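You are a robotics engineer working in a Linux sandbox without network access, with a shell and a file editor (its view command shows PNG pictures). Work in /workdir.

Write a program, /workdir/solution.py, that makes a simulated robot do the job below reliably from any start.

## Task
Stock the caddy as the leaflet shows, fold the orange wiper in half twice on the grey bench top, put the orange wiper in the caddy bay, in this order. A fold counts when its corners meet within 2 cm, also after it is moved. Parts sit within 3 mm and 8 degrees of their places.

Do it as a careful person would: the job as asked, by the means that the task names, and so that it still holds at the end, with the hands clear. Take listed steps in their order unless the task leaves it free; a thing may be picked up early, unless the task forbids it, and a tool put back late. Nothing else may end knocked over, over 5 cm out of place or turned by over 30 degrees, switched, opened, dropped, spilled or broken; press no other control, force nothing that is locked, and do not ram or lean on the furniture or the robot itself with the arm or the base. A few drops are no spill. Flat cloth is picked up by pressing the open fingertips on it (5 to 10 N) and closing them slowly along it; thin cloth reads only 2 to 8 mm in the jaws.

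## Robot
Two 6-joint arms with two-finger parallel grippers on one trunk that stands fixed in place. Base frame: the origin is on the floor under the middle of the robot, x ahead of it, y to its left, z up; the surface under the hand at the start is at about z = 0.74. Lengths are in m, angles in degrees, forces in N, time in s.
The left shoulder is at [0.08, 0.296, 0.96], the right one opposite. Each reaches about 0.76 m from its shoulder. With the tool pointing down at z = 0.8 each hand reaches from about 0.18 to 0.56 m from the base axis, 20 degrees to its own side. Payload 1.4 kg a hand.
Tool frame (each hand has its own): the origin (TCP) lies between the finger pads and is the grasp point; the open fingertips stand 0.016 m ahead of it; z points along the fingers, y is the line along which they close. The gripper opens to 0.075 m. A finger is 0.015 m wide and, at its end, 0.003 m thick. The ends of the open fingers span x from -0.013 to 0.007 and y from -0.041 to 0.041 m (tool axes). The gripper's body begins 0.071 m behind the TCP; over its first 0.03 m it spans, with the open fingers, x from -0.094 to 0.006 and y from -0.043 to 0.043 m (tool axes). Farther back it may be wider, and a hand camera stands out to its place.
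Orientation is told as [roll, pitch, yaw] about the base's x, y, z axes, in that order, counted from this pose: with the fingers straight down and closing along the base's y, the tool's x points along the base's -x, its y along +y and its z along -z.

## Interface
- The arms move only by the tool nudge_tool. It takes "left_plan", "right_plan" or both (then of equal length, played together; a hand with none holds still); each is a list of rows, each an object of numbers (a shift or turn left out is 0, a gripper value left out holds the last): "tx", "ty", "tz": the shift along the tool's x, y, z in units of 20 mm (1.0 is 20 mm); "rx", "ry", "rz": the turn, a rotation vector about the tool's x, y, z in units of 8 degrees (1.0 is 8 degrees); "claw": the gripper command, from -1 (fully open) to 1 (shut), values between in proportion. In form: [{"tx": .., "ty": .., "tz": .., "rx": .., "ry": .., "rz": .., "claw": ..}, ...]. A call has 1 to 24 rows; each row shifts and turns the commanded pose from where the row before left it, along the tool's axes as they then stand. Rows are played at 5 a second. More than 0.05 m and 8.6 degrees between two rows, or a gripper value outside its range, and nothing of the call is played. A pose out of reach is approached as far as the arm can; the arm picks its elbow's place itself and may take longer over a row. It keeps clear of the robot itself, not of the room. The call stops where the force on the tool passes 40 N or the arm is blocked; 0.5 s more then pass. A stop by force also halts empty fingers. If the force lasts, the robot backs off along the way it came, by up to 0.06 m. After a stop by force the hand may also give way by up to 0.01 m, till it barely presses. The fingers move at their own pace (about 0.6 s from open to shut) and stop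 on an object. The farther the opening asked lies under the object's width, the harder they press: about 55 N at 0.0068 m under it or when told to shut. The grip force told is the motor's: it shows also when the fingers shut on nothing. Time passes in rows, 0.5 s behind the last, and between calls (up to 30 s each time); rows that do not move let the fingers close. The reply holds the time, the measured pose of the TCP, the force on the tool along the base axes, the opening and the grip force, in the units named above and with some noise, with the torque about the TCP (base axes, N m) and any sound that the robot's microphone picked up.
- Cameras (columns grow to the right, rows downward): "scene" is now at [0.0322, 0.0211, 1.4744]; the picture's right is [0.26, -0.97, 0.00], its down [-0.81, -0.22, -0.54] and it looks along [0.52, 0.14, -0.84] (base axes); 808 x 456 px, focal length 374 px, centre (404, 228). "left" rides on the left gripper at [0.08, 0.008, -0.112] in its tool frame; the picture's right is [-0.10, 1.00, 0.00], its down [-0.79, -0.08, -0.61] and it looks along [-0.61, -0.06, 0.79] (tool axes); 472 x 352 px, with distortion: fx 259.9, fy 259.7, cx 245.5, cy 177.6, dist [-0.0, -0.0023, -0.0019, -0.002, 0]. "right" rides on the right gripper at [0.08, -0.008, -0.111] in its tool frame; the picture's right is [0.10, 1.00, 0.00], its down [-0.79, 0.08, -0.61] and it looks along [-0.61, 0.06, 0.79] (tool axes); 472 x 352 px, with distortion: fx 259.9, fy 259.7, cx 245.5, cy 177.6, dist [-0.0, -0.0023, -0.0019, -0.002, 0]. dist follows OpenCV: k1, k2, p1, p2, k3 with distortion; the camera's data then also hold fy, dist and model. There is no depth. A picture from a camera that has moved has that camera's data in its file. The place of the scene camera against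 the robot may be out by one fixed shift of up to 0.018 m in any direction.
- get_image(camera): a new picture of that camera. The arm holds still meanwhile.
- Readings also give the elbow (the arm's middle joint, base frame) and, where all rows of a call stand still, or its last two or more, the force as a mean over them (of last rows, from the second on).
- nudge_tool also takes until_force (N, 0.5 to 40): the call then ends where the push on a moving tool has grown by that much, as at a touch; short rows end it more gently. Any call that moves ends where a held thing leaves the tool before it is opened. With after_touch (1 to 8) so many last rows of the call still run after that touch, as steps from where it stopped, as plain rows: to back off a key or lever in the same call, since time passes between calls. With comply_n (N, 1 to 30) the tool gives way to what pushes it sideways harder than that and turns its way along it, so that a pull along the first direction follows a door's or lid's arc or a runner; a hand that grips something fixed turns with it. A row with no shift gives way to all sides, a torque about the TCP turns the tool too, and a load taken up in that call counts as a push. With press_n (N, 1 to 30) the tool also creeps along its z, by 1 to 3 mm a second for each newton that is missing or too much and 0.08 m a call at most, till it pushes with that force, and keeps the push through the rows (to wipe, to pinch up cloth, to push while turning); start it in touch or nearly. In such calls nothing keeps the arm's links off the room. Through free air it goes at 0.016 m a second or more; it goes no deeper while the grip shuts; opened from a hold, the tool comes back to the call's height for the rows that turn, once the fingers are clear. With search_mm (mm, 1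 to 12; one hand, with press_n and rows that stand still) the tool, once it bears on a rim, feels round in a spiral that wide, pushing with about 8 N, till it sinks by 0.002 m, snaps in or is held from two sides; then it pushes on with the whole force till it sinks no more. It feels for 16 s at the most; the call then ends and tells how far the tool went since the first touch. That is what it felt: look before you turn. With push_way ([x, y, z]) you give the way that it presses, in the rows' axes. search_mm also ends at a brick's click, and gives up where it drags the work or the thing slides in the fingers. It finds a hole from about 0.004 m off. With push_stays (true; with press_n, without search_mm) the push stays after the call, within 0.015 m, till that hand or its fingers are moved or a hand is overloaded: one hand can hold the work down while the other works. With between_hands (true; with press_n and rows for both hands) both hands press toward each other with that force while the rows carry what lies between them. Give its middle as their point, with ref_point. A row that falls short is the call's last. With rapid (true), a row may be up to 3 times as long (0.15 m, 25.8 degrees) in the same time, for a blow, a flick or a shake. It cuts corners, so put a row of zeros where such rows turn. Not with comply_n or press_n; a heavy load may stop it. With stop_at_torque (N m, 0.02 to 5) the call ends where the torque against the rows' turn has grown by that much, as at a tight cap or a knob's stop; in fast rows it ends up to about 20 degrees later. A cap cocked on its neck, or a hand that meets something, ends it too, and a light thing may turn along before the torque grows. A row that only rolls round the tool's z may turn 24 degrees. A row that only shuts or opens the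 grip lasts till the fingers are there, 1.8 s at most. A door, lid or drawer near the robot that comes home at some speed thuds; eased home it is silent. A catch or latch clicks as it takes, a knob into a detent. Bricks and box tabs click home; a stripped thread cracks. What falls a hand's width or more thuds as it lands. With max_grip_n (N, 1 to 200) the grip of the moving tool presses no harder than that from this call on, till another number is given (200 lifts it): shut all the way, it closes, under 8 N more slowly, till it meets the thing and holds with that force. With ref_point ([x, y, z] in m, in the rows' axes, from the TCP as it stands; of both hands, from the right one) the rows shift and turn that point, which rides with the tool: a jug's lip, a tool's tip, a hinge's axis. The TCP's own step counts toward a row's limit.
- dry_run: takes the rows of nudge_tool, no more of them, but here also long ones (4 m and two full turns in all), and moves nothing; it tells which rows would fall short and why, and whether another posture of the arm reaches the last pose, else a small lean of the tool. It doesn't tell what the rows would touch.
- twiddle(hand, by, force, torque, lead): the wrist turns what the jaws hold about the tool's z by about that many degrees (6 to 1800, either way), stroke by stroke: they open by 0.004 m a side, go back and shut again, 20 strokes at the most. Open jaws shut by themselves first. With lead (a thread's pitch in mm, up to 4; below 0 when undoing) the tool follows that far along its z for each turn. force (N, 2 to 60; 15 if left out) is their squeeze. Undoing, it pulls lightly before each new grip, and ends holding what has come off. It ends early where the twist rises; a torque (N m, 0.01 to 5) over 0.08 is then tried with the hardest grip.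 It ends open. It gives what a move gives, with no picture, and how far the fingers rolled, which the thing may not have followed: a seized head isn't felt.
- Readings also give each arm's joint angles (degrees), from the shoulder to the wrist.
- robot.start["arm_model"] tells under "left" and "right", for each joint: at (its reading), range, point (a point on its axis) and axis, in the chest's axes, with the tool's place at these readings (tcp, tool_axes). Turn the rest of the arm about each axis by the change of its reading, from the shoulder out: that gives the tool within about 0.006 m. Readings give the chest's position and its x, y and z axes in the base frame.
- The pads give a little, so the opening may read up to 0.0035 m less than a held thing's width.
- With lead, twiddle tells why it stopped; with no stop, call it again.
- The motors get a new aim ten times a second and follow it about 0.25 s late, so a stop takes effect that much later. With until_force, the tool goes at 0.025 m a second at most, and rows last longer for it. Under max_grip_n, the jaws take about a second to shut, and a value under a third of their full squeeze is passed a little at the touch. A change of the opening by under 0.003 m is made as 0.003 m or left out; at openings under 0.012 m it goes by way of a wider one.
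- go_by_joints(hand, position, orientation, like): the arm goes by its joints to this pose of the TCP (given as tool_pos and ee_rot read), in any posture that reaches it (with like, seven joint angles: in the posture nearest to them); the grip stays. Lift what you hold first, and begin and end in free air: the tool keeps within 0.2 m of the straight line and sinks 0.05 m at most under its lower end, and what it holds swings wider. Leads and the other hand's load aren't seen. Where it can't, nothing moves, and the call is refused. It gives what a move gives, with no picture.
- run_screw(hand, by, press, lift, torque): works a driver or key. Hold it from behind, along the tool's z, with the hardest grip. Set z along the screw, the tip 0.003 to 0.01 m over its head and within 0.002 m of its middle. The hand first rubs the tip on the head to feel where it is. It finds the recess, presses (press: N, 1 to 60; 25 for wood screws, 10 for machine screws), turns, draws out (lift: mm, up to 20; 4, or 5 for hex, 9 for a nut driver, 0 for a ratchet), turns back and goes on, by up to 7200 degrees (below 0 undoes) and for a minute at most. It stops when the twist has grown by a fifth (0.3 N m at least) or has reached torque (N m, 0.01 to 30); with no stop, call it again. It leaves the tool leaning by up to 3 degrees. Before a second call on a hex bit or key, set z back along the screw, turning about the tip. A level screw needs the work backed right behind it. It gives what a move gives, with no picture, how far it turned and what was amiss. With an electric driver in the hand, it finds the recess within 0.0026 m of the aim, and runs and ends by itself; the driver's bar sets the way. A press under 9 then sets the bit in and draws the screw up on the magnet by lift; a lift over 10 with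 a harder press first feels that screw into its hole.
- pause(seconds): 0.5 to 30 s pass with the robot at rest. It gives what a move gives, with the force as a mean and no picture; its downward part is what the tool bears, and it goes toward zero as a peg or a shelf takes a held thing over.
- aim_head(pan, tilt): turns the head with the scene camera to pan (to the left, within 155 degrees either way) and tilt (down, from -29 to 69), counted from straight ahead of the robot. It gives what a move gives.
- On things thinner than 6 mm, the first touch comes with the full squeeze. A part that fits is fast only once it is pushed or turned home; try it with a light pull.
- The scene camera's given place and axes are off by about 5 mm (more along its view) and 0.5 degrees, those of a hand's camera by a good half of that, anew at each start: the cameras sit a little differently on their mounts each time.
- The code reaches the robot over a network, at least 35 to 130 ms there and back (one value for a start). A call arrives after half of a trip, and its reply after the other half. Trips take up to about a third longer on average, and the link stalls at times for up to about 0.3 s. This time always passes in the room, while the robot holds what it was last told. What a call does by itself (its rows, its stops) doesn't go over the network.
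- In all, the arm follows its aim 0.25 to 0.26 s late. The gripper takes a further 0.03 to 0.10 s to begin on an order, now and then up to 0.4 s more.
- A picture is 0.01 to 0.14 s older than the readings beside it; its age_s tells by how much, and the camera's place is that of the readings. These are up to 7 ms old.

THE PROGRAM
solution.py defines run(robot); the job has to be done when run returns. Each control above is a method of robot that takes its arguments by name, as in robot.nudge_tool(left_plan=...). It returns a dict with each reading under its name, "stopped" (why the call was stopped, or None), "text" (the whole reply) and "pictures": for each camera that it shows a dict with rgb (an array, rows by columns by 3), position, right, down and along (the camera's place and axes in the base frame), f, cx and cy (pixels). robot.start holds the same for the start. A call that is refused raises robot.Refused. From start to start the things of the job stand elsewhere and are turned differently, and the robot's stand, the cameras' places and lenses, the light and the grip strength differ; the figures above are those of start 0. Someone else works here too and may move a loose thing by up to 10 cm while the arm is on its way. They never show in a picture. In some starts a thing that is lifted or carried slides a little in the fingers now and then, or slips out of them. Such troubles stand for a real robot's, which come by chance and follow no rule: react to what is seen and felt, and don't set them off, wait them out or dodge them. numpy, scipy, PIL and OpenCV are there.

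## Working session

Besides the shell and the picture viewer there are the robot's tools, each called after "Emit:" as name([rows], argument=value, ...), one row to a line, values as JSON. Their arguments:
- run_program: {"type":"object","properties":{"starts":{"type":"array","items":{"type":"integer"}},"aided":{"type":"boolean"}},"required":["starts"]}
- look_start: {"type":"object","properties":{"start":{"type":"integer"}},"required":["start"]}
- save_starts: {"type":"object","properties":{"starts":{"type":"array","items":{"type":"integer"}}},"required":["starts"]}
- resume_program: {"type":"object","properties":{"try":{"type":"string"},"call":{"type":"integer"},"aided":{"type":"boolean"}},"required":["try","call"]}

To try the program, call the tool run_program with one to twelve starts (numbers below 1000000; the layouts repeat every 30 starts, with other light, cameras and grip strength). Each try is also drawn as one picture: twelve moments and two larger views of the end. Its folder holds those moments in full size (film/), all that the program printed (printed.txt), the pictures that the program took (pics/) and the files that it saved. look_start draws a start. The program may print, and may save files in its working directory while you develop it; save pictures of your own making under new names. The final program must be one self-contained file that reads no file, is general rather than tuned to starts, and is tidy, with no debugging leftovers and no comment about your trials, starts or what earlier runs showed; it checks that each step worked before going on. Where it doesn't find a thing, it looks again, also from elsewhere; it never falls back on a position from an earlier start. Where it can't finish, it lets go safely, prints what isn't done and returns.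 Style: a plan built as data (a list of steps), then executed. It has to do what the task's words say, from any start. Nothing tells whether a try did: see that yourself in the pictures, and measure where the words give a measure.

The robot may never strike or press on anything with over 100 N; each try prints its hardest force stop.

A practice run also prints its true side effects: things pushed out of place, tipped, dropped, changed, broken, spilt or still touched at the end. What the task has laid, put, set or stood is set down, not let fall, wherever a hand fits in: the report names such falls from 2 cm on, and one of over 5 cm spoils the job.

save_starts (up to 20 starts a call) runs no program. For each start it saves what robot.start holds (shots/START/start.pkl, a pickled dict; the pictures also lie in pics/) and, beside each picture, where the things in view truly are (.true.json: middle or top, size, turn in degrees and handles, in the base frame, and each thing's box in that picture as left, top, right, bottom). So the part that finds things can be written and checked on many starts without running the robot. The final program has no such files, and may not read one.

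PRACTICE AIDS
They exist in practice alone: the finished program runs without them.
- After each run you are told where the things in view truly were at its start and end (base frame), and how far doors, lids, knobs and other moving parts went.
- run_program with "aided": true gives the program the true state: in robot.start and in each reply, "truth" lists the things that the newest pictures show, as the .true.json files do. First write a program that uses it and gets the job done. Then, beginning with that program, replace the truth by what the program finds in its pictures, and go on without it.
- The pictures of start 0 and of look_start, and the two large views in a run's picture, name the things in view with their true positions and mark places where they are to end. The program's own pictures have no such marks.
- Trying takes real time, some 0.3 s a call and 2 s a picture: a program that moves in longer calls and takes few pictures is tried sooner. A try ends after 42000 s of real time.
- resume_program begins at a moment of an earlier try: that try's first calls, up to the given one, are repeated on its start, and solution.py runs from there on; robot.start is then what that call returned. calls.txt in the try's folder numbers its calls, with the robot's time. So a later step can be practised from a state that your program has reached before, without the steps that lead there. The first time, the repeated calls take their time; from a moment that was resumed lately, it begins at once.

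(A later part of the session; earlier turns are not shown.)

```bash
cd /workdir/runs; L(){ sed -E 's/^\[[0-9]+s (c[0-9]+) t[0-9.]+\]/\1/' $1/log.txt | awk -v a=$2 -v b=$3 '{c=substr($1,2)+0; if(c>=a&&c<=b)print}' | cut -c1-140; }; L 196_start26 202 257; echo; L 196_start3 95 182 | grep -E "grease|TROUB"; cat ../dev/src/25_things.py | sed -n 1,75p
```

```text
c202 sight 64 brass brush [0.83 0.82] err [-0.6 -0.7  0.2] tilt 2.1 0
c202 RESULT brass_brush True
c202 direct go gauge True 0.0 0.5
c204 sight 65 go gauge [0.73 0.6 ] err [ 0.3  0.5 -0.7] tilt 0.1 0
c206 sight 66 go gauge [0.86 0.65] err [ 0.7  0.1 -0.7] tilt 0.2 0
c208 grip go gauge 0.016 0.0148 [ 1.1  0.3 -0.3]
c211 held 67 go gauge [0.93 0.93 0.72 9.  ] err [-1.1 -2.4 -3.8] tilt 1.6 1
c211 deck 67 35 [0. 0. 0.]
c213 held 68 go gauge [0.99 0.65 0.3 ] err [-0.1 -1.2 -4.3] tilt 0.4 2
c213 deck 68 36 [0. 0. 0.]
c215 over go gau est [-0.2 -4.8 18.6] true [-1.4 -2.8 23.5] tilt 2 F [-1.2 -1.5 -0.1] lean 2
c216 in go gau est [-3.1 -3.8 13.2] true [-4.6 -3.4 18.5] tilt 3 F [ 0.4 -2.2  2.4] lean 2
c217 down go gau est [-2.8 -3.6 12.9] true [-4.6 -3.4 18.5] tilt 3 F [0.2 0.2 8.8] lean 2
c219 held 69 go gauge [1.13 0.97 0.75 0.33] err [-0.5 -2.4 -5.4] tilt 0.6 2
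c219 deck 69 31 [0. 0. 0.]
c221 over go gau est [-2.9 -3.8 19.7] true [-4.4 -2.4 24.5] tilt 2 F [0.3 0.1 0.2] lean 2
c222 in go gau est [-3.7 -4.  12.7] true [-5.6 -3.2 18.5] tilt 2 F [-1.9 -1.6  2.5] lean 2
c223 down go gau est [-3.5 -4.  12.3] true [-5.5 -3.2 18.5] tilt 3 F [-0.2 -0.4  9. ] lean 2
c225 held 70 go gauge [1.09 0.71 0.27] err [-1.  -1.3 -5.3] tilt 0.4 2
c225 deck 70 38 [0. 0. 0.]
c227 over go gau est [-0.9 -0.5 22.1] true [-2.7  2.4 27.5] tilt 2 F [-0.5 -0.6  0.6] lean 2
c228 in go gau est [-3.  -1.2 12.3] true [-3.8  1.6 17.5] tilt 2 F [-1.   0.2  3. ] lean 2
c229 down go gau est [-3.4 -1.1 11.7] true [-4.   0.6 17.5] tilt 3 F [ 1.6 -0.1 10. ] lean 3
c231 held 71 go gauge [1.07 0.87 0.68 0.21] err [-0.5 -1.6 -5.7] tilt 0.9 3
c231 deck 71 38 [0. 0. 0.]
c233 over go gau est [ 0.6 -0.5 22.1] true [-3.1 -0.5 27.5] tilt 2 F [-0.1 -0.6 -0.2] lean 2
c234 in go gau est [ 0.3 -0.3 12.3] true [-3.1 -0.5 17.5] tilt 2 F [0.8 0.1 3.5] lean 2
c235 down go gau est [-0.1 -0.1 11.6] true [-3.1 -0.5 17.5] tilt 2 F [ 2.5 -0.3  9.7] lean 2
c237 held 72 go gauge [1.03 0.67 0.4 ] err [-0.4 -1.8 -5.1] tilt 0.3 2
c237 deck 72 41 [0. 0. 0.]
c239 over go gau est [-1.  -2.2 21.4] true [-1.4 -2.8 26.5] tilt 2 F [ 0.2 -1.8 -0.3] lean 2
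c240 in go gau est [-1.5 -3.1 12.3] true [-1.4 -2.8 18.5] tilt 2 F [-0.5 -2.   2.1] lean 2
c241 down go gau est [-1.5 -2.7 11.8] true [-1.5 -2.8 18.5] tilt 2 F [ 0.5 -1.1  7.5] lean 2
c243 held 73 go gauge [1.   0.88 0.62 0.27] err [-0.9 -3.5 -5.7] tilt 0.1 2
c243 deck 73 43 [0. 0. 0.]
c245 over go gau est [-0.1 -0.8 23.6] true [-5.6  2.9 29.5] tilt 2 F [ 1.3 -0.1  1. ] lean 1
c246 in go gau est [-0.7 -0.8 11.7] true [-5.8  1.9 17.5] tilt 2 F [ 0.1 -0.7  4.3] lean 2
c247 down go gau est [-0.8 -0.6 11.2] true [-5.8  1.9 17.5] tilt 2 F [ 0.2 -0.7  6.7] lean 2
c251 sight 74 go gauge [0.43 0.55] err [-4.  28.3  6.6] tilt 2.8 90
c253 sight 75 go gauge [0.43 0.51] err [-3.7 28.4  6.6] tilt 1.2 90
c257 sight 77 go gauge [0.49 0.65] err [-3.4 30.6  6.2] tilt 4.2 90
c257 RESULT go_gauge True
c257 direct loupe True 0.0 2.3

c102 direct grease pot True 0.0 60.9
c102 direct grease pot False 0.0 14.0
c104 sight 39 grease pot [0.98 0.96] err [-1.7  3.3  0.3] tilt 0.2 0
c106 sight 40 grease pot [0.04 0.12] err [-57.1 -55.1   0.6] tilt 0.0 0
c106 TROUBLE grease_pot the grease pot is not where it should be
c109 find 41 False grease pot [0.376 0.356 0.74 ] 0.85
c111 sight 42 grease pot [0.91 0.92] err [-0.1 -1.3  0.4] tilt 0.1 0
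c111 RESULT grease_pot False
c111 direct grease pot True 0.0 44.9
c113 sight 43 grease pot [0.93 0.94] err [-0.3  3.8  0.3] tilt 0.0 0
c115 sight 44 grease pot [0.93 0.92] err [0.3 2.6 0.2] tilt 0.0 0
c118 grip grease pot 0.028 0.028 [-0.3  1.1 -0.1]
c119 TROUBLE grease_pot a move was cut short (stopped in row 5 (left hand): the held thing left the tool; the commanded pose is now the meas
c123 find 45 False grease pot [0.404 0.36  0.74 ] 0.56
c125 sight 46 grease pot [0.74 0.35] err [-10.6  -1.8  10.5] tilt 0.1 89
c127 sight 47 grease pot [0.63 0.36] err [-11.2   0.9  10.5] tilt 0.0 89
c129 sight 48 grease pot [0.64 0.35] err [-12.3   4.4  10.6] tilt 0.0 89
c131 find 49 False grease pot [0.398 0.38  0.74 ] 0.61
c131 sight 49 grease pot [0.61 0.12] err [-15.9  26.   10.4] tilt 0.0 89
c133 find 50 False grease pot [0.396 0.356 0.74 ] 0.61
c133 sight 50 grease pot [0.61 0.29] err [-18.1   3.3  10.6] tilt 0.0 89
c135 find 51 False grease pot [0.4   0.362 0.74 ] 0.48
c135 sight 51 grease pot [0.49 0.3 ] err [-12.6   7.5  10.3] tilt 0.0 89
c137 find 52 True grease pot [0.5889 0.0984 0.777 ] 0.26
c139 find 53 True grease pot [0.5989 0.1184 0.777 ] 0.3
c141 find 54 False grease pot [ 0.612 -0.18   0.74 ] 0.21
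c141 find 54 True grease pot [ 0.602  -0.1676  0.754 ] 0.33
c151 find 59 True grease pot [ 0.604  -0.1644  0.754 ] 0.32
c153 find 60 True grease pot [0.606 0.094 0.777] 0.3
c157 find 62 True grease pot [0.61  0.104 0.777] 0.33
c167 find 67 True grease pot [ 0.5884 -0.17    0.754 ] 0.32
c169 find 68 True grease pot [0.6051 0.0864 0.777 ] 0.32
c169 RESULT grease_pot False
c169 TROUBLE grease_pot the grease pot is not found
c171 find 69 False grease pot [0.404 0.358 0.74 ] 0.56
c173 sight 70 grease pot [0.85 0.74] err [-11.1  -0.3  10.7] tilt 0.1 89
c173 RESULT grease_pot False
c173 direct grease pot True 0.0 44.9
c175 sight 71 grease pot [0.44 0.26] err [-10.    5.3  10.9] tilt 0.0 89
c175 TROUBLE grease_pot the grease pot is not where it should be
c177 find 72 False grease pot [0.404 0.358 0.74 ] 0.56
c179 sight 73 grease pot [0.86 0.64] err [-11.   -0.3  10.6] tilt 0.0 89
c179 RESULT grease_pot False
c179 direct grease pot True 0.0 45.0
c181 sight 74 grease pot [0.43 0.24] err [-10.4  -1.8  10.5] tilt 0.0 89
c181 TROUBLE grease_pot the grease pot is not where it should be
# ---------------------------------------------------------------- the caddy and its parts

CADDY_HALF = np.array([0.15, 0.10])
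BAY_Z, DECK_Z, RIM_Z = BENCH_Z + 0.004, BENCH_Z + 0.023, BENCH_Z + 0.024
BAY_MIDDLE, BAY_HALF = np.array([-0.05, 0.0, 0.0]), 0.096

# How the parts' paints look beside a bench top of (128, 128, 128).
PAINTS = {
    "orange": (160, 94, 36), "blue": (50, 77, 132), "yellow": (175, 138, 33), "white": (200, 190, 181),
    "pink": (145, 90, 106), "brown": (106, 72, 47), "green": (24, 78, 38), "black": (44, 44, 44),
    "red": (118, 25, 21), "purple": (80, 52, 107), "gold": (140, 110, 46), "beige": (155, 143, 122),
    "lens": (143, 160, 164),
}


@dataclass(frozen=True)
class Kind:
    """A part as the leaflet shows it: the step it goes in at, its socket and its shape.

    The shape lists height, radius (both in mm) and the paint of the band that ends there,
    from the foot up; the body's straight side is its first band after the foot's taper.
    """

    name: str
    step: int
    row: int
    column: int
    ring: float
    shape: tuple
    label: tuple = (0, 0)

    @property
    def socket(self):
        """The socket's mouth in the caddy's frame."""
        return np.array([(0.121, 0.072)[self.row], 0.037 * (2 - self.column), DECK_Z])

    @cached_property
    def heights(self):
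        return np.array([band[0] for band in self.shape]) / 1000

    @cached_property
    def radii(self):
        return np.array([band[1] for band in self.shape]) / 1000

    @property
    def paint(self):
        return self.shape[2][2]

    @property
    def radius(self):
        return self.radii[2]

    @property
    def length(self):
        return self.heights[-1]

    @property
    def shoulder(self):
        return self.heights[self.radii >= self.radius].max()

    def seat(self, caddy):
        return Part(self, at_height(carry(caddy, self.socket), BAY_Z), seated=True)

    def radius_at(self, heights):
        return np.interp(heights, self.heights, self.radii)


def body(paint, radius, height):
    return (0, radius - 1.5, None), (1.5, radius, paint), (height, radius, paint)


def brush(handle, bristles):
    return body(handle, 10, 49) + ((55, 7, handle), (62, 6.8, None), (80, 8.5, bristles), (82, 6.5, bristles),
                                   (82, 0, bristles))
```

```bash
cd /workdir/runs; L(){ sed -E 's/^\[[0-9]+s (c[0-9]+) t[0-9.]+\]/\1/' $1/log.txt | awk -v a=$2 -v b=$3 '{c=substr($1,2)+0; if(c>=a&&c<=b)print}' | cut -c1-140; }; L 196_start22 200 262 | grep -E "loupe" | grep -v "find"; echo; L 196_start25 180 225 | grep -E "loupe|TROUB"| grep -v find; cd ../dev; python3 full.py 3 1 196_start26:67,68,74,75,77 196_start3:44,46,70,71
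```

```text
c209 direct loupe True 0.0 5.0
c211 sight 67 loupe [0.5  0.77] err [-1.   1.  -0.4] tilt 0.1 0
c213 sight 68 loupe [0.54 0.76] err [-1.3  0.8 -0.5] tilt 0.0 0
c215 grip loupe 0.024 0.0232 [-0.2  0.2 -0.5]
c218 held 69 loupe [0.87 0.65 2.31] err [-1.3 -0.4 -0.5] tilt 0.6 0
c220 held 70 loupe [0.77 0.52 0.43] err [-1.7 -1.3 -0.7] tilt 0.5 1
c222 over loupe est [-1.   0.1 20.2] true [-2.8  0.6 21. ] tilt 0 F [-0.3 -0.1  0.6] lean 0
c223 in loupe est [-1.4  0.6 15.9] true [-1.9  1.1 17. ] tilt 1 F [ 0.5 -0.2  4.6] lean 1
c225 held 71 loupe [0.8  0.55 0.33] err [-1.8 -0.7 -0.9] tilt 0.4 1
c227 over loupe est [-1.2  0.  22.7] true [-3.3  1.4 24. ] tilt 0 F [-0.6 -0.7 -0.2] lean 0
c228 in loupe est [-0.8  0.3 16.6] true [-3.3  1.4 18. ] tilt 0 F [ 0.5 -1.7  4.3] lean 0
c230 held 72 loupe [0.8  0.55 0.19] err [-2.4 -1.8 -0.8] tilt 0.2 0
c232 over loupe est [-1.2 -3.  19.2] true [-5.   0.3 20. ] tilt 1 F [ 0.3 -2.8 -0.2] lean 1
c233 in loupe est [-1.9 -1.5 17. ] true [-4.1  0.9 18. ] tilt 1 F [ 1.3 -0.6  7.6] lean 1
c235 held 73 loupe [0.81 0.57 0.89] err [-0.4 -1.2 -1.1] tilt 0.5 0
c237 over loupe est [ 0.5 -0.7 20.7] true [-1.1 -1.9 22. ] tilt 0 F [-0.5 -2.   0.4] lean 0
c238 in loupe est [ 0.2 -0.5 16.5] true [-1.1 -1.9 18. ] tilt 1 F [0.6 0.2 4.1] lean 1
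c240 held 74 loupe [0.85 0.6  0.72] err [-1.7 -1.  -1.4] tilt 0.0 0
c242 over loupe est [-1.5 -0.6 21.2] true [-1.4  0.3 21. ] tilt 1 F [ 0.   1.1 -1. ] lean 0
c243 in loupe est [-0.1  0.3 10.6] true [-0.5  0.8 11. ] tilt 0 F [ 0.1 -0.2  0.3] lean 0
c244 down loupe est [-0.3  0.9 -0.6] true [-0.5  0.8  0. ] tilt 0 F [-0.5  0.6  1.5] lean 0
c254 TROUBLE loupe the loupe is not found
c258 sight 80 loupe [0.49 0.35] err [-7.7  1.9 19. ] tilt 0.0 0
c260 sight 81 loupe [0.35 0.48] err [-6.7 -1.1 19. ] tilt 0.0 0
c262 sight 82 loupe [0.43 0.53] err [-6.2  1.7 19. ] tilt 0.0 0

c209 direct loupe True 13.7 20.5
c211 sight 69 loupe [0.35 0.42] err [-2.6  2.1 -0. ] tilt 0.1 0
c211 TROUBLE loupe the loupe is not where it should be
c215 sight 71 loupe [0.36 0.35] err [ 223.4 -230.6   22.9] tilt 0.0 0
c217 sight 72 loupe [0.17 0.3 ] err [ 219.9 -233.3   23. ] tilt 0.0 0
c219 sight 73 loupe [0.4  0.29] err [ 230.8 -227.5   22.9] tilt 0.0 0
c221 sight 74 loupe [0.77 0.33] err [ -20.2 -256.    -9.2] tilt 90.4 0
c223 sight 75 loupe [0.41 0.08] err [ 285.  -129.7    0.1] tilt 0.0 0
c225 sight 76 loupe [0.68 0.48] err [ 216.5 -219.4   14.9] tilt 88.3 0
```

View /workdir/view/v.png

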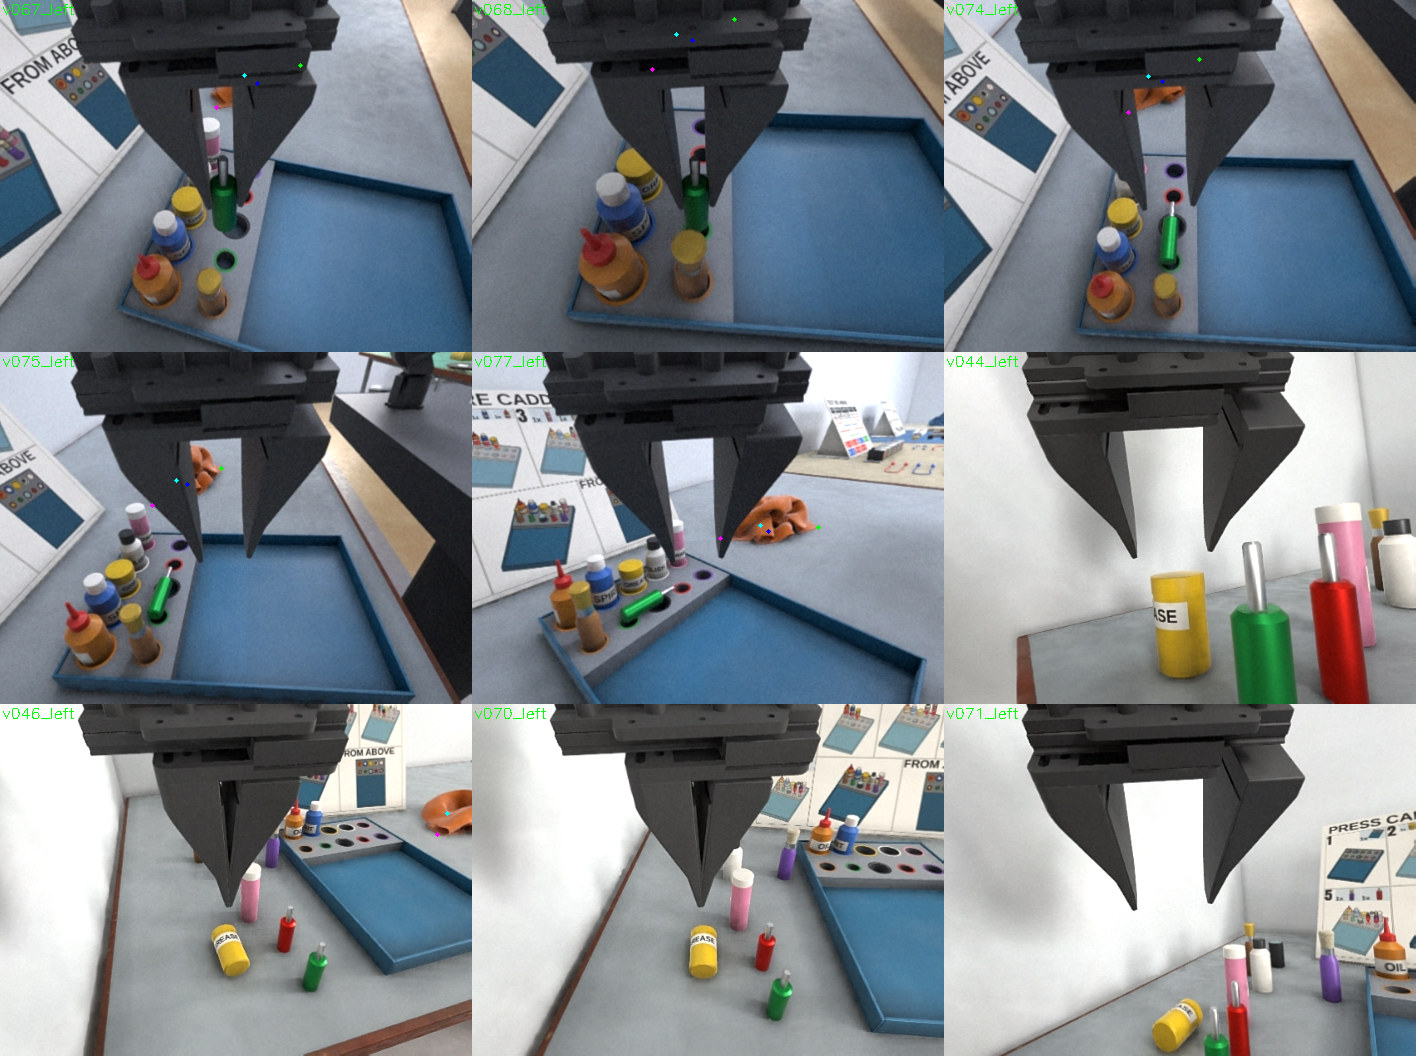

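```bash
cd /workdir/dev; sed -n '/^class Arm/,$p' src/10_arm.py; cat s4.py; python3 s4.py 196
```

```text
class Arm:
    """What is known of one arm: its readings, its fitted errors and how it is commanded.

    The command lies beyond the aimed joint angles by lag, which overcomes the joints' friction.
    """

    hand: str
    errors: np.ndarray = field(default_factory=lambda: np.zeros(12))
    camera_error: np.ndarray = field(default_factory=lambda: np.eye(4))
    lag: np.ndarray = field(default_factory=lambda: np.zeros(6))
    aim: np.ndarray = None
    command: np.ndarray = None
    read: np.ndarray = None
    angles: np.ndarray = None
    force: np.ndarray = None
    opening: float = FULL_OPENING
    slack: float = 0.0

    def take(self, reply, way=()):
        """Take over the readings after the arm has come along a way of joint angles."""
        roll, pitch, yaw = reply[f"{self.hand}_ee_rot"]
        self.read = tool_pose(reply[f"{self.hand}_tool_pos"], yaw, -pitch, roll)
        angles = joints_at(self.hand, self.read)
        if self.angles is not None:
            between_ends = [each[0] for each in way if abs(each[0] - angles[0]) > 0.5]
            for change in np.diff([self.angles[0], *between_ends, angles[0]]):
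                self.slack = np.clip(self.slack - change, -PLAY, PLAY)
        self.angles = angles
        self.force = np.array(reply.get(f"{self.hand}_mean force", reply[f"{self.hand}_contact_force"]))
        self.opening = reply[f"{self.hand}_opening"]

    def rebase(self, lag):
        """Reckon the command anew from the readings."""
        self.aim, self.lag = self.angles, lag
        self.command = pose_at(self.hand, self.angles + lag)

    def steps(self, poses, forces):
        """For each pose as read: the aim, the lag and the command that presses with a force."""
        aim, lag = self.aim, self.lag
        for pose, force in zip(poses, forces):
            before, aim = aim, joints_at(self.hand, pose)
            lag = np.clip(lag + 10 * (aim - before), np.minimum(lag, -FRICTION), np.maximum(lag, FRICTION))
            give = 0 if force is None else give_under(self.hand, aim, force)
            yield aim, lag, pose_at(self.hand, aim + lag + give)

    def error_at(self, read):
        return reading_error(self.hand, read, self.errors, self.slack)

    def as_read(self, real):
        read = real
        for _ in range(3):
            read = np.linalg.solve(self.error_at(read), real)
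        return read

    def leeway(self, points, axes):
        """The length and the least joint angle that the arm has to spare at real tool points and axes."""
        root = pose_of(arm_root(self.hand))
        back = root @ np.linalg.inv(root @ small_motion(self.errors[6:]))
        angles, spare = solve_arm(self.hand, carry(back, points), back[:3, :3] @ axes)
        lowest, highest = JOINT_RANGE[:, 0] + np.maximum(self.errors[:6], 0), JOINT_RANGE[:, 1] + np.minimum(self.errors[:6], 0)
        return spare, np.minimum(angles - lowest, highest - angles).min(-1)

    def reaches(self, points, axes, spare=0.012, angle=4.0):
        length_left, angle_left = self.leeway(points, axes)
        return (length_left > spare) & (angle_left > angle)

    @property
    def pose(self):
        return self.error_at(self.read) @ self.read

    @property
    def point(self):
        return self.pose[:3, 3]

    @property
    def balls(self):
        return balls_at(self.hand, self.pose, self.opening)


def claw_for(opening):
    return float(np.clip(1 - 2 * opening / FULL_OPENING, -1, 1))


def row_between(start, end):
    six = six_of(between(start, end))
    values = np.r_[six[:3] / 0.02, np.degrees(six[3:]) / 8]
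    return dict(zip(("tx", "ty", "tz", "rx", "ry", "rz"), values.tolist()))


def spread(starts, goals, step, turn):
    """Equally many evenly spaced poses for several hands, from their starts to their goals."""
    gaps = np.array([gap(start, goal) for start, goal in zip(starts, goals)])
    count = max(1, int(np.ceil((gaps / [step, turn]).max() - 1e-6)))
    return [[blend(start, goal, (k + 1) / count) for k in range(count)] for start, goal in zip(starts, goals)]


class Rig:
    """The robot, moved and read in corrected poses."""

    def __init__(self, robot):
        self.robot = robot
        self.arms = {hand: Arm(hand) for hand in SIDE}
        self.scene_error = np.eye(4)
        self.take(robot.start)
        for arm in self.arms.values():
            arm.rebase(arm.lag)

    def take(self, reply, ways=None):
        self.time = reply["time"]
        for hand, arm in self.arms.items():
            arm.take(reply, (ways or {}).get(hand, ()))
        return reply

    def play(self, ways, openings=None, forces=None, rest=0, touching=False, **options):
        """Take hands through equally many poses as read; tells why it stopped, if it did.

        openings and forces hold, for some of the hands, one value for each pose. The next move
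        makes up for what a hand has fallen short by, unless it presses or may be touching something.
        """
        openings, forces = openings or {}, forces or {}
        steps = {hand: list(self.arms[hand].steps(way, forces.get(hand, [None] * len(way)))) for hand, way in ways.items()}
        plans, lasts = {hand: [] for hand in ways}, [self.arms[hand].command for hand in ways]
        for index, commands in enumerate(zip(*([command for _, _, command in each] for each in steps.values()))):
            for hand, last, poses in zip(ways, lasts, spread(lasts, commands, 0.049, 8.5)):
                jaws = {"claw": claw_for(openings[hand][index])} if hand in openings else {}
                plans[hand] += [{**row_between(*pair), **jaws} for pair in zip([last] + poses, poses)]
            lasts = commands
        before = {hand: self.arms[hand].angles for hand in ways}
        total = len(next(iter(plans.values()))) + rest
        for part in np.array_split(np.arange(total), -(-total // 24)):
            rows = {f"{hand}_plan": [(plan + [{}] * rest)[k] for k in part] for hand, plan in plans.items()}
            reply = self.robot.nudge_tool(**rows, **options)
            stopped = reply["stopped"] or ("out of reach" if "out of reach" in reply["text"] else None)
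            if stopped:
                break
        self.take(reply, {hand: [aim for aim, _, _ in each] for hand, each in steps.items() if not stopped})
        for hand, each in steps.items():
            arm = self.arms[hand]
            arm.aim, arm.lag, arm.command = each[-1]
            dbg_move(self, hand, reply, options)  #dbg
            if stopped:
                arm.rebase(np.zeros(6))
            elif hand not in forces and not touching:
                moved = (np.abs(arm.angles - before[hand]) > 0.1) & (np.abs(arm.lag) >= FRICTION)
                lag = np.clip(joints_at(hand, arm.command) - arm.angles, -1.6 * FRICTION, 1.6 * FRICTION)
                arm.rebase(lag + 0.25 * moved * (np.sign(arm.lag) * FRICTION - lag))
        return stopped

    def glide(self, ways, step=0.038, jaws=None, **options):
        """Take hands through equally many poses as read, in steps of a length; jaws tells their openings."""
        fine = {hand: [pose_at(hand, self.arms[hand].aim)] for hand in ways}
        for goals in zip(*ways.values()):
            for hand, poses in zip(ways, spread([each[-1] for each in fine.values()], goals, step, min(7.0, 400 * step))):
                fine[hand] += poses
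        openings = {hand: [opening] * len(fine[hand]) for hand, opening in (jaws or {}).items()}
        return self.play({hand: poses[1:] for hand, poses in fine.items()}, openings, **options)

    def move(self, ways, **options):
        return self.glide({hand: [self.arms[hand].as_read(pose) for pose in way] for hand, way in ways.items()},
                          **options)

    def shift(self, shifts, **options):
        return self.move({hand: [shifted(self.arms[hand].pose, by)] for hand, by in shifts.items()}, **options)

    def settle(self, poses, within=0.001, tries=3, **options):
        """Move hands to poses, and again where they have come to rest beside them."""
        for _ in range(tries):
            off = {hand: [pose] for hand, pose in poses.items()
                   if (np.array(gap(self.arms[hand].pose, pose)) > (within, 0.7)).any()}
            if off:
                halves = {hand: [blend(self.arms[hand].pose, way[0], 0.6)] + way for hand, way in off.items()}
                self.move(halves, **options)

    def press(self, ways, forces, openings=None, **options):
        """Take hands through poses in touch with something, one row each, while they press with forces."""
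        return self.play({hand: [self.arms[hand].as_read(pose) for pose in way] for hand, way in ways.items()},
                         openings, forces, **options)

    def swing(self, goals, **options):
        """Take hands to poses by turning their joints evenly, never sinking below both ends."""
        ways = {}
        for hand, goal in goals.items():
            arm = self.arms[hand]
            last = arm.as_read(goal)
            way = [pose_at(hand, arm.aim + share * (joints_at(hand, last) - arm.aim)) for share in (0.25, 0.5, 0.75)]
            floor = min(lowest_of(arm.read), lowest_of(last))
            ways[hand] = [shifted(pose, UP * max(0, floor - lowest_of(pose))) for pose in way] + [last]
        return self.glide(ways, **options)

    def look(self, camera):
        view = View(self.robot.get_image(camera=camera)["pictures"][camera])
        if camera == "scene":
            view.pose = view.given @ self.scene_error
        else:
            arm = self.arms[camera]
            view.read, view.slack, view.tool, view.opening = arm.read, arm.slack, arm.pose, arm.opening
            view.pose = arm.error_at(arm.read) @ view.given @ arm.camera_error
        view.arms_in_view = [arm.balls for hand, arm in self.arms.items() if hand != camera]
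        dbg_view(self, camera, view)  #dbg
        return view

import sys,re,glob,numpy as np
np.set_printoptions(precision=1,suppress=True)
rows=[]
for f in sorted(glob.glob(f'../runs/{sys.argv[1]}_*/log.txt')):
    first=False;L=open(f).read().split('\n')
    for k,l in enumerate(L):
        if '] grip ' in l: first=True
        if '] deck ' in l: deck=l.split('] deck ')[1]
        if '] over ' in l and first and '] in ' in L[k+1]:
            first=False; g=lambda l:[np.array(x.split(),float) for x in re.findall(r'\[([-\d. e]+)\]',l)]
            a,b=g(l),g(L[k+1]); rows.append((f.split('/')[2][9:],l.split('] over ')[1][:6],a[0],a[1],b[0],b[1],int(l.split()[-1]),deck))
for n in dict.fromkeys(r[1] for r in rows):
    R=[r for r in rows if r[1]==n]; e=np.array([r[2] for r in R]); t=np.array([r[3] for r in R]); print(n,len(R),'fail',sum(r[5][2]>14 for r in R),'est',e.mean(0),e.std(0),'true',t.mean(0),t.std(0),'true-est',(t-e).mean(0),(t-e).std(0),[r[6] for r in R])
for r in rows:
    if r[5][2]>14: print(*r)
oil bo 12 fail 2 est [-0.3 -0.1 21.3] [1.1 1.8 2.3] true [-0.3  0.5 21.3] [1.1 1.6 2.1] true-est [-0.1  0.7  0.1] [0.6 0.7 0.5] [25, 25, 26, 35, 20, 60, 10, 16, 44, 60, 59, 36]
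spirit 12 fail 3 est [-0.4 -0.2 19.7] [0.9 2.3 1.4] true [-1.   0.5 19.9] [1.  1.3 1.5] true-est [-0.6  0.7  0.2] [0.5 1.3 0.6] [40, 45, 39, 34, 39, 49, 15, 35, 60, 44, 45, 50]
grease 11 fail 5 est [-0.2 -0.4 20.2] [0.8 2.1 1.7] true [-1.7  0.9 20.2] [0.8 1.6 1.9] true-est [-1.6  1.3  0. ] [0.9 1.2 0.6] [40, 39, 40, 30, 30, 55, 40, 25, 56, 40, 50]
polish 12 fail 2 est [-0.5 -0.8 19.8] [1.  1.5 1.8] true [-0.3  0.2 20. ] [1.6 1.  1.1] true-est [0.2 1.  0.1] [1.4 0.6 1. ] [35, 55, 34, 44, 30, 44, 25, 20, 49, 40, 39, 40]
swab t 12 fail 2 est [-0.6  0.5 21.1] [1.1 1.1 1.6] true [-0.9  1.4 21.2] [1.2 1.  2. ] true-est [-0.2  0.9  0.1] [0.9 0.6 1.2] [35, 40, 39, 35, 30, 50, 25, 29, 54, 39, 45, 50]
brass  12 fail 3 est [ 0.1  0.5 21.9] [1.1 1.2 1.1] true [ 0.5  1.1 21.6] [1.2 1.4 1.2] true-est [ 0.4  0.6 -0.3] [0.4 0.6 0.4] [20, 21, 20, 20, 35, 25, 21, 21, 26, 21, 25, 30]
go gau 12 fail 5 est [-0.2 -0.9 20.8] [0.9 2.6 2.1] true [-2.1  0.1 22.7] [1.4 2.  2. ] true-est [-1.9  1.   1.9] [1.2 0.8 1.8] [10, 12, 13, 15, 5, 39, 0, 2, 40, 10, 55, 39]
loupe  13 fail 5 est [-0.2  0.7 22.4] [1.1 1.4 3.5] true [-1.6  1.6 22.6] [1.5 1.5 3.7] true-est [-1.4  0.9  0.2] [1.2 0.6 0.8] [31, 55, 15, 55, 0, 30, 34, 1, 1, 24, 20, 24, 55]
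no-go  12 fail 2 est [-0.9  0.  20.4] [1.4 0.9 1.6] true [-1.8  1.  21.1] [1.2 1.3 1.7] true-est [-0.9  1.   0.7] [0.8 0.6 0.4] [19, 24, 18, 15, 15, 30, 5, 5, 30, 25, 25, 31]
bristl 12 fail 5 est [-0.2  0.5 21.6] [1.5 0.8 1.6] true [-0.2  1.3 21. ] [1.4 1.  1.8] true-est [-0.   0.8 -0.6] [0.7 0.7 0.6] [25, 31, 30, 25, 26, 40, 9, 21, 35, 30, 30, 35]
11 grease [ 0.1 -2.7 20.5] [-1.  -0.9 21.5] [ 1.  -1.6 15.7] [-1.   0.1 16.5] 40 53 96 [ 0.7  0.2 -0.3]
11 swab t [-1.4  1.6 20.2] [ 0.1  2.  23. ] [ 1.5  0.1 13.2] [ 2.1  0.9 17. ] 35 64 0 [0. 0. 0.]
14 spirit [-0.   0.6 21.9] [-0.9  2.1 21.5] [ 0.6  0.1 14.1] [-0.9  2.1 14.5] 45 37 93 [ 0.9  0.1 -0.2]
14 grease [ 0.1 -0.2 23.4] [-1.8  1.3 23.5] [ 1.3 -0.2 12.9] [-0.8  1.1 14.5] 39 42 96 [1.4 0.1 0.1]
14 brass  [ 0.2  0.5 21.5] [ 1.  0. 21.] [ 1.2  0.5 16.4] [ 2.   1.1 17. ] 21 57 115 [-0. -0. -0.]
14 go gau [ 0.4 -2.9 18. ] [-0.9 -2.  24.5] [-1.1 -2.5 11.7] [-3.1 -2.5 18.5] 12 63 73 [-0.   0.1 -0. ]
14 bristl [-0.7  2.6 22. ] [-0.5  3.  21. ] [ 1.4  0.4 17.6] [ 1.8  1.3 17. ] 31 82 31 [0. 0. 0.]
15 spirit [-2.  -1.5 20.9] [-3.   0.2 21.5] [-0.9  1.3 16.5] [-1.8  3.1 17.5] 39 37 116 [ 1.1  0.  -0. ]
15 go gau [-0.6 -4.5 20.3] [-2.4 -2.7 21.5] [ 1.5  0.5 13.9] [ 0.2  1.  16.5] 13 67 0 [0. 0. 0.]
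15 loupe  [-0.1  1.8 21.2] [-0.7  2.1 21. ] [ 0.3  1.7 17.1] [-0.7  2.1 18. ] 15 72 59 [0. 0. 0.]
15 no-go  [-2.9  1.9 17.6] [-2.3  4.5 18.5] [-1.5  1.9 16.5] [-1.4  4.9 18.5] 18 84 61 [1.2 0.8 0.6]
15 bristl [-0.1  1.2 19. ] [ 0.7  2.1 18. ] [ 1.7  0.3 17.3] [ 1.8  1.3 17. ] 30 90 0 [0. 0. 0.]
21 spirit [-0.7 -3.5 19.9] [-2.1 -1.9 21.5] [-0.3 -1.1 16.1] [-2.   0.1 17.5] 34 37 109 [ 0.9  0.1 -0. ]
22 grease [-0.5 -4.7 17.7] [-3.1 -2.8 18.5] [ 1.6  0.1 15.5] [-0.9  2.  16.5] 30 41 96 [ 0.9 -0.6  0.7]
22 loupe  [-1.   0.1 20.2] [-2.8  0.6 21. ] [-1.4  0.6 15.9] [-1.9  1.1 17. ] 0 70 0 [0. 0. 0.]
22 bristl [ 2.1  0.7 24. ] [ 1.8  1.3 23. ] [ 5.2 -2.  18.4] [ 5.1 -0.2 18. ] 26 217 0 [0. 0. 0.]
24 brass  [ 2.6  1.6 24.7] [ 3.4  2.4 24. ] [ 6.   1.7 17.9] [ 6.5  2.5 18. ] 25 56 113 [ 0.2  0.6 -0.1]
25 go gau [ 0.2  0.3 21.1] [-1.5  1.6 21.5] [-0.4  1.3 17. ] [-1.5  1.7 17.5] 0 66 0 [0. 0. 0.]
25 loupe  [-0.4 -0.2 22.4] [-3.3  2.5 24. ] [-0.8 -0.3 15.7] [-3.4  1.1 17. ] 34 146 0 [0. 0. 0.]
25 no-go  [-0.8 -0.7 20.4] [-2.1  0.9 20.5] [-1.4 -1.4 17.6] [-3.  -0.2 18.5] 5 184 0 [0. 0. 0.]
26 oil bo [ 1.9  1.7 23. ] [ 1.4  2.5 23. ] [ 0.3  1.8 17.3] [ 0.4  2.2 18. ] 16 33 231 [ 0.6 -0.3  0.5]
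26 grease [ 1.6  0.1 21.9] [-0.7  2.1 22.5] [ 1.6  0.8 16.2] [-0.7  2.1 17.5] 25 46 99 [ 0.7  0.1 -0. ]
26 swab t [-2.7 -0.  21.6] [-3.6  1.8 23. ] [ 2.3  4.4 16.5] [ 0.5  5.4 18. ] 29 57 44 [0. 0. 0.]
26 go gau [-0.2 -4.8 18.6] [-1.4 -2.8 23.5] [-3.1 -3.8 13.2] [-4.6 -3.4 18.5] 2 68 36 [0. 0. 0.]
26 loupe  [ 1.1  4.7 32.9] [-0.4  6.  34. ] [ 1.3 10.3 31.7] [-0.7 11.  33. ] 1 81 0 [0. 0. 0.]
26 loupe  [-1.6 -1.2 19.8] [-3.  -0.2 20. ] [-1.9 -1.1 17.5] [-3.  -0.2 18. ] 1 99 0 [0. 0. 0.]
26 bristl [-2.5  0.1 18.7] [-2.2  0.4 18. ] [-2.8  0.2 17.9] [-2.2  0.4 18. ] 21 110 0 [0. 0. 0.]
27 brass  [ 0.6  3.7 21. ] [ 0.5  4.4 20. ] [ 5.7  2.5 18.3] [ 5.3  3.1 18. ] 26 57 116 [-0.2 -0.2 -0.1]
28 grease [-0.1 -1.2 20.2] [-1.9  1.1 20.5] [ 0.5 -0.6 15.7] [-0.9  2.  16.5] 40 43 96 [ 1.2  0.  -0. ]
28 polish [-0.6 -3.4 18.6] [ 2.6 -1.7 19.5] [ 3.6  2.2 16.9] [ 5.9  2.6 18.5] 40 49 73 [ 0.2  0.4 -0.6]
29 polish [-0.8 -2.2 16.4] [-4.1 -0.9 18.5] [ 1.6  2.  15.7] [-1.4  3.3 17.5] 39 48 87 [3.4 0.6 1.7]
29 go gau [ 0.5 -0.3 23. ] [-4.9  1.3 24.5] [ 4.9 -1.3 15.6] [-1.   0.1 17.5] 55 68 56 [0. 0. 0.]
29 bristl [ 1.6  0.1 23.4] [ 1.4  2.4 22. ] [ 2.4  0.5 18. ] [ 1.7  1.5 17. ] 30 86 0 [0. 0. 0.]
3 oil bo [ 2.   0.5 25.4] [ 1.7  1.5 25. ] [ 1.7  1.6 17.1] [ 1.7  1.5 17. ] 36 31 181 [0.2 0.2 0.2]
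```

```bash
cd /workdir/dev; sed -n '/^def viewpoints/,/^def [a-u]/p' src/40_room.py; sed -n '40,110p' src/40_room.py; grep -n "def load_view" -A14 dbg.py; grep -n "def true_of" -A8 dbg.py; ls ../runs | tr '\n' ' ' | cut -c1-1500; df -h /workdir | tail -1
```

```text
    return (gaps.reshape(middles.shape[:-1]) - radii - berth).min(-1)


@dataclass
class Room:
    """The arms, and what stands on and around the bench."""

    arms: dict
    caddy: np.ndarray
    front: float
    wall: float
    leaflet: np.ndarray
    parts: dict = field(default_factory=dict)
    held: Part = None
    last_hold: np.ndarray = field(default_factory=lambda: at_height(arm_root(PART_HAND) + 0.15 * level(0), BENCH_Z))
    just_surveyed: bool = True
    wiper: "Outline" = None
    goes: list = field(default_factory=list)
    trailed: float = None
    lowest: dict = field(default_factory=dict)

    def shift_caddy(self, caddy):
        self.caddy = caddy
        self.parts |= {kind: replace(part, foot=kind.seat(caddy).foot) for kind, part in self.parts.items() if part.seated}

    def floor(self, points):
        """The height of what lies under points: the bench, the bay's floor or the rest of the caddy."""
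        local = carry(np.linalg.inv(self.caddy), points)[..., :2]
        in_bay, on_caddy = (np.abs(local - BAY_MIDDLE[:2]) < BAY_HALF).all(-1), (np.abs(local) < CADDY_HALF).all(-1)
        return np.select([in_bay, on_caddy], [BAY_Z, DECK_Z], BENCH_Z)

    def distance(self, points, but=None):
        """How far points are from everything other than the bench top."""
        local = carry(np.linalg.inv(self.caddy), points)
        outer = box_distance(local, np.r_[-CADDY_HALF, 0], np.r_[CADDY_HALF, RIM_Z])
        bay = box_distance(local - BAY_MIDDLE, (-BAY_HALF, -BAY_HALF, 0), (BAY_HALF, BAY_HALF, 2))
        gaps = [np.maximum(outer, -bay), self.wall - points[..., 1], box_distance(points, *TRUNK),
                box_distance(carry(np.linalg.inv(self.leaflet), points), *LEAFLET_BOX)]
        return np.min(gaps + [part.distance(points) for kind, part in self.parts.items() if kind != but], 0)

    def clearance(self, balls, but=None):
        """The least gap that balls leave; the fingers' small ones may come down to the bench."""
        middles, radii = balls
        above = np.where(radii > 0.0075, middles[..., 2] - BENCH_Z, np.inf)
        return (np.minimum(self.distance(middles, but), above) - radii).min(-1)


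def crowding(gaps, wanted):
    """A cost that is nothing at the wanted gap and steep toward no gap."""
    return 30 * (np.maximum(wanted - gaps, 0) / wanted) ** 2 + 300 * (gaps < 0.15 * wanted)


def plan_track(room, hand, wishes, others, opening, free_end, berth, stiffness):
    """Poses that keep the wished fingertip places, turned as little as reach and clearance need.

    The first wish is where the hand is; others lists the other arm's balls at each wish.
    stiffness tells how much a turn about each of the base's axes counts.
    """
    arm, balls = room.arms[hand], [balls_at(hand, wish, opening) for wish in wishes[1:]]
    if (all(arm.reaches(wish[:3, 3], wish[:3, :3], 0.012 + 0.016 * free_end) for wish in wishes[1:])
            and min(map(room.clearance, balls)) > 0.02 + berth and min(map(balls_apart, balls, others[1:])) > 0.035 + 2 * berth):
        return wishes[1:]
    turns = Rotation.from_rotvec(TWEAKS, degrees=True).as_matrix()
    changes = cdist(TWEAKS, TWEAKS, "sqeuclidean") / 20**2
    sizes = TWEAKS**2 @ stiffness / 35**2
    total, layers = np.where(sizes > 0, np.inf, 0), []
    for wish, beside in zip(wishes[1:], others[1:]):
        axes = turns @ wish[:3, :3]
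        points = tip_of(wish) - tip_in(axes)
        fits, spare = arm.reaches(points, axes), arm.leeway(points, axes)[0]
        costs = sizes + 2000 + 5000 * np.maximum(0.012 - spare, 0)
30:def load_view(f):
31-    d=_pk.load(open(f,'rb')); v=View.__new__(View); v.arms_in_view=[]; vars(v).update(d['view']); v.rgb=v.rgb.astype(np.float32); v.truth=d['truth']; v.cam=d['cam']; v.calls=d['calls']; v.n=f[-14:]
32-    if int(f.split('/')[-2].split('_')[0])<=136 and v.tool is not None: v.pose=shifted(v.pose,-0.001*UP); v.tool=shifted(v.tool,-0.001*UP)
33-    return v
34-def start_sig(robot):
35-    p=robot.start['pictures']; return tuple(np.round(np.r_[p['scene']['position'],robot.start['head pan, tilt']],3).tolist())
36-def dev_setup(robot,park=True):
37-    rig=Rig(robot); sig=start_sig(robot) if {'left','scene'}<=set(robot.start.get('pictures',{})) else None
38-    if park:
39-        rig.swing({h:park_pose(h) for h in SIDE}); rig.take(robot.aim_head(pan=0,tilt=57))
40-    if sig in _CAL or (sig is None and _USE):
41-        c=_CAL[sig or _USE]
42-        for h,a in rig.arms.items(): a.errors,a.camera_error=map(np.array,c['arms'][h])
43-        rig.scene_error=np.array(c['scene']); caddy=np.array(c['caddy'])
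44-    else:
72:def true_of(room,kind):
73-    t=_D.truth.get(kind.name); c=_D.truth.get('care caddy')
74-    if not t or not c: return None
75-    M=getattr(_D,'M',None)
76-    if M is None: M=_D.M=_D.caddy@np.linalg.inv(caddy_pose(*c['centre'][:2],c['yaw']+90))
77-    return carry(M,t['centre']),t['tilt']
78-def dbg_part(tag,view,room,part,*a):
79-    t=true_of(room,part.kind)
80-    dbg(tag,getattr(view,'n',''),part.kind.name,np.round(a,2),*(() if t is None else ('err',np.round(1e3*(part.middle-t[0]),1),'tilt',round(part.tilt,1),t[1])))
002_start1 004_start0 005_start0 006_start0 006_start22 006_start30 007_start25 007_start26 007_start3 007_start5 007_start6 007_start9 008_start0 008_start3 009_start0 009_start3 010_start0 010_start10 010_start25 011_start0 011_start10 011_start25 011_start3 012_start0 012_start10 012_start25 012_start3 013_start0 013_start10 013_start25 013_start3 014_start25 015_start25 016_start25 017_start0 018_start25 019_start25 020_start25 021_start25 022_start25 023_start25 024_start25 025_start25 026_start25 027_start25 028_start25 029_start25 030_start25 031_start0 031_start10 031_start25 032_start10 032_start25 033_start10 033_start25 034_start25 035_start25 036_start25 037_start10 037_start25 038_start25 039_start25 040_start25 041_start25 042_start25 043_start25 044_start25 045_start25 046_start25 047_start25 048_start25 049_start25 050_start25 051_start25 052_start25 053_start25 054_start25 055_start25 056_start25 057_start25 058_start25 059_start25 060_start25 061_start25 062_start10 062_start25 063_start10 063_start22 063_start25 063_start5 064_start25 065_start25 066_start25 067_start25 068_start25 069_start25 070_start25 071_start25 072_start25 073_start25 074_start25 075_start25 076_start25 077_start25 078_start25 079_start25 080_start25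 081_start25 082_start25 083_start25 084_start10 084_start15 084_start22 084_start25 084_start5 084_start6 085_start10 085_start15 085_start22 085_start25 085_start5 085_start6 086_start10 086_start15 086_start22 086_start25 086_start5 086
/dev/vda        252G   17G   65G  21% /
```

```bash
cd /workdir/dev; grep -n "def viewpoints" -A22 src/*.py | cut -d- -f3- | cut -c1-200; cat > a20.py <<'E'
"""scene scores of the seated hypothesis, for seated parts and empty sockets"""
import sys,glob,pickle
from lib import *
from multiprocessing import Pool
def job(R):
    out=[]
    fs=glob.glob(R+'/s*_cal.pkl')
    if not fs: return out
    caddy=pickle.load(open(fs[0],'rb'))['caddy']
    vs=sorted(glob.glob(R+'/v*scene.pkl'))[2:]
    for f in vs[:1]+vs[1:][::max(1,len(vs)//4)]:
        v=load_view(f)
        if not v.truth or 'care caddy' not in v.truth and 0: continue
        room=dev_room(caddy,{})
        room.parts={k:k.seat(caddy) for k in KINDS}
        sh=Chart((-0.002,)*2,(0.002,)*2,0.001).points(0).reshape(-1,3)
        for k in KINDS:
            t=v.truth.get(k.name); p=room.parts[k]
            if not t: continue
            seated=np.linalg.norm((np.array(t['centre'])-p.middle)[:2])<0.012
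            h=hidden_for(v,room,p)
            if cover(v)(p.middle[None])[0]: continue
            out.append((k.name,seated,best_match(paints_of(v),p,sh,[UP],h)[1],f))
    return out
Rs=[r for r in sorted(glob.glob('../runs/1[6-9]*'))]
with Pool(8) as P: res=sum(P.map(job,Rs),[])
pickle.dump(res,open('a20.pkl','wb'))
for k in KINDS:
    a=np.array([r[2] for r in res if r[0]==k.name and r[1]]); b=np.array([r[2] for r in res if r[0]==k.name and not r[1]])
    print(k.name,len(a),np.round(np.percentile(a,[0,5,50]),2),len(b),np.round(np.percentile(b,[50,95,100]),2))
E
nproc; time python3 a20.py
```

```text
src/30_deck.py:244:def viewpoints(room, hand, target):
    """Tool poses, well clear of everything, from which the hand's camera sees a point from close by."""
    twist, lean, roll, distance, aside = np.array(list(product(
        range(-100, 101, 20), range(-15, 76, 15), (-40, -20, 0, 20, 40), np.arange(0.18, 0.4, 0.05), (-0.25, 0, 0.25)))).T
    axes = tool_axes(heading_of(target - arm_root(hand)) + twist, lean, roll)
    sights = unit(np.einsum("nij,jn->ni", axes, [0 * aside - 0.36, aside, 0 * aside + 0.93]))
    points = target - distance[:, None] * sights - axes @ CAMERA_PLACE
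    fits = room.arms[hand].reaches(points, axes, 0.025, 12) & (sights[:, 2] < -0.55) & (points[:, 2] > BENCH_Z + 0.135)
    points, axes, distance = points[fits], axes[fits], distance[fits]
    middles, radii = balls = arm_balls(hand, points, axes, FULL_OPENING)
    free = ((replace(room, parts={}).clearance(balls) > 0.05) & ((middles[..., 2] - radii).min(1) > BENCH_Z + 0.125)
            & (balls_apart(balls, balls_at(other(hand), park_pose(other(hand)))) > 0.07))
    free &= distance <= max([0.29, *np.sort(distance[free])[:45]])
    return np.array([pose_of(point, each) for point, each in zip(points[free], axes[free])])


def deck_viewpoints(room, hand, count=11):
    """Viewpoints of the deck in postures as unlike as can be."""
    poses = viewpoints(room, hand, carry(room.caddy, [0.096, 0.0, DECK_Z]))
    angles = solve_arm(hand, poses[:, :3, 3], poses[:, :3, :3])[0] * [2, 1.5, 1, 1.3, 1.3, 0.7]
    apart = cdist(angles, angles)
    chosen = [apart.sum(1).argmin()]
    while len(chosen) < count:
2
oil bottle 49 [0.62 0.62 0.7 ] 202 [0.02 0.05 0.11]
spirit bottle 49 [0.55 0.59 0.69] 202 [0.04 0.11 0.15]
grease pot 41 [0.44 0.44 0.7 ] 209 [0.   0.06 0.15]
polish bottle 31 [-0.26  0.46  0.75] 220 [0.19 0.26 0.36]
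swab tube 31 [-0.28  0.16  0.75] 219 [-0.14 -0.02  0.08]
brass brush 31 [0.71 0.78 0.83] 217 [0.1  0.2  0.27]
go gauge 24 [0.75 0.76 0.78] 223 [0.11 0.18 0.82]
loupe 17 [0.55 0.56 0.64] 228 [0.38 0.52 0.58]
no-go gauge 11 [0.46 0.63 0.81] 234 [0.27 0.34 0.37]
bristle brush 11 [-0.29 -0.29  0.74] 235 [-0.02  0.03  0.06]
real	0m36.048s
user	1m8.774s
sys	0m1.082s
```

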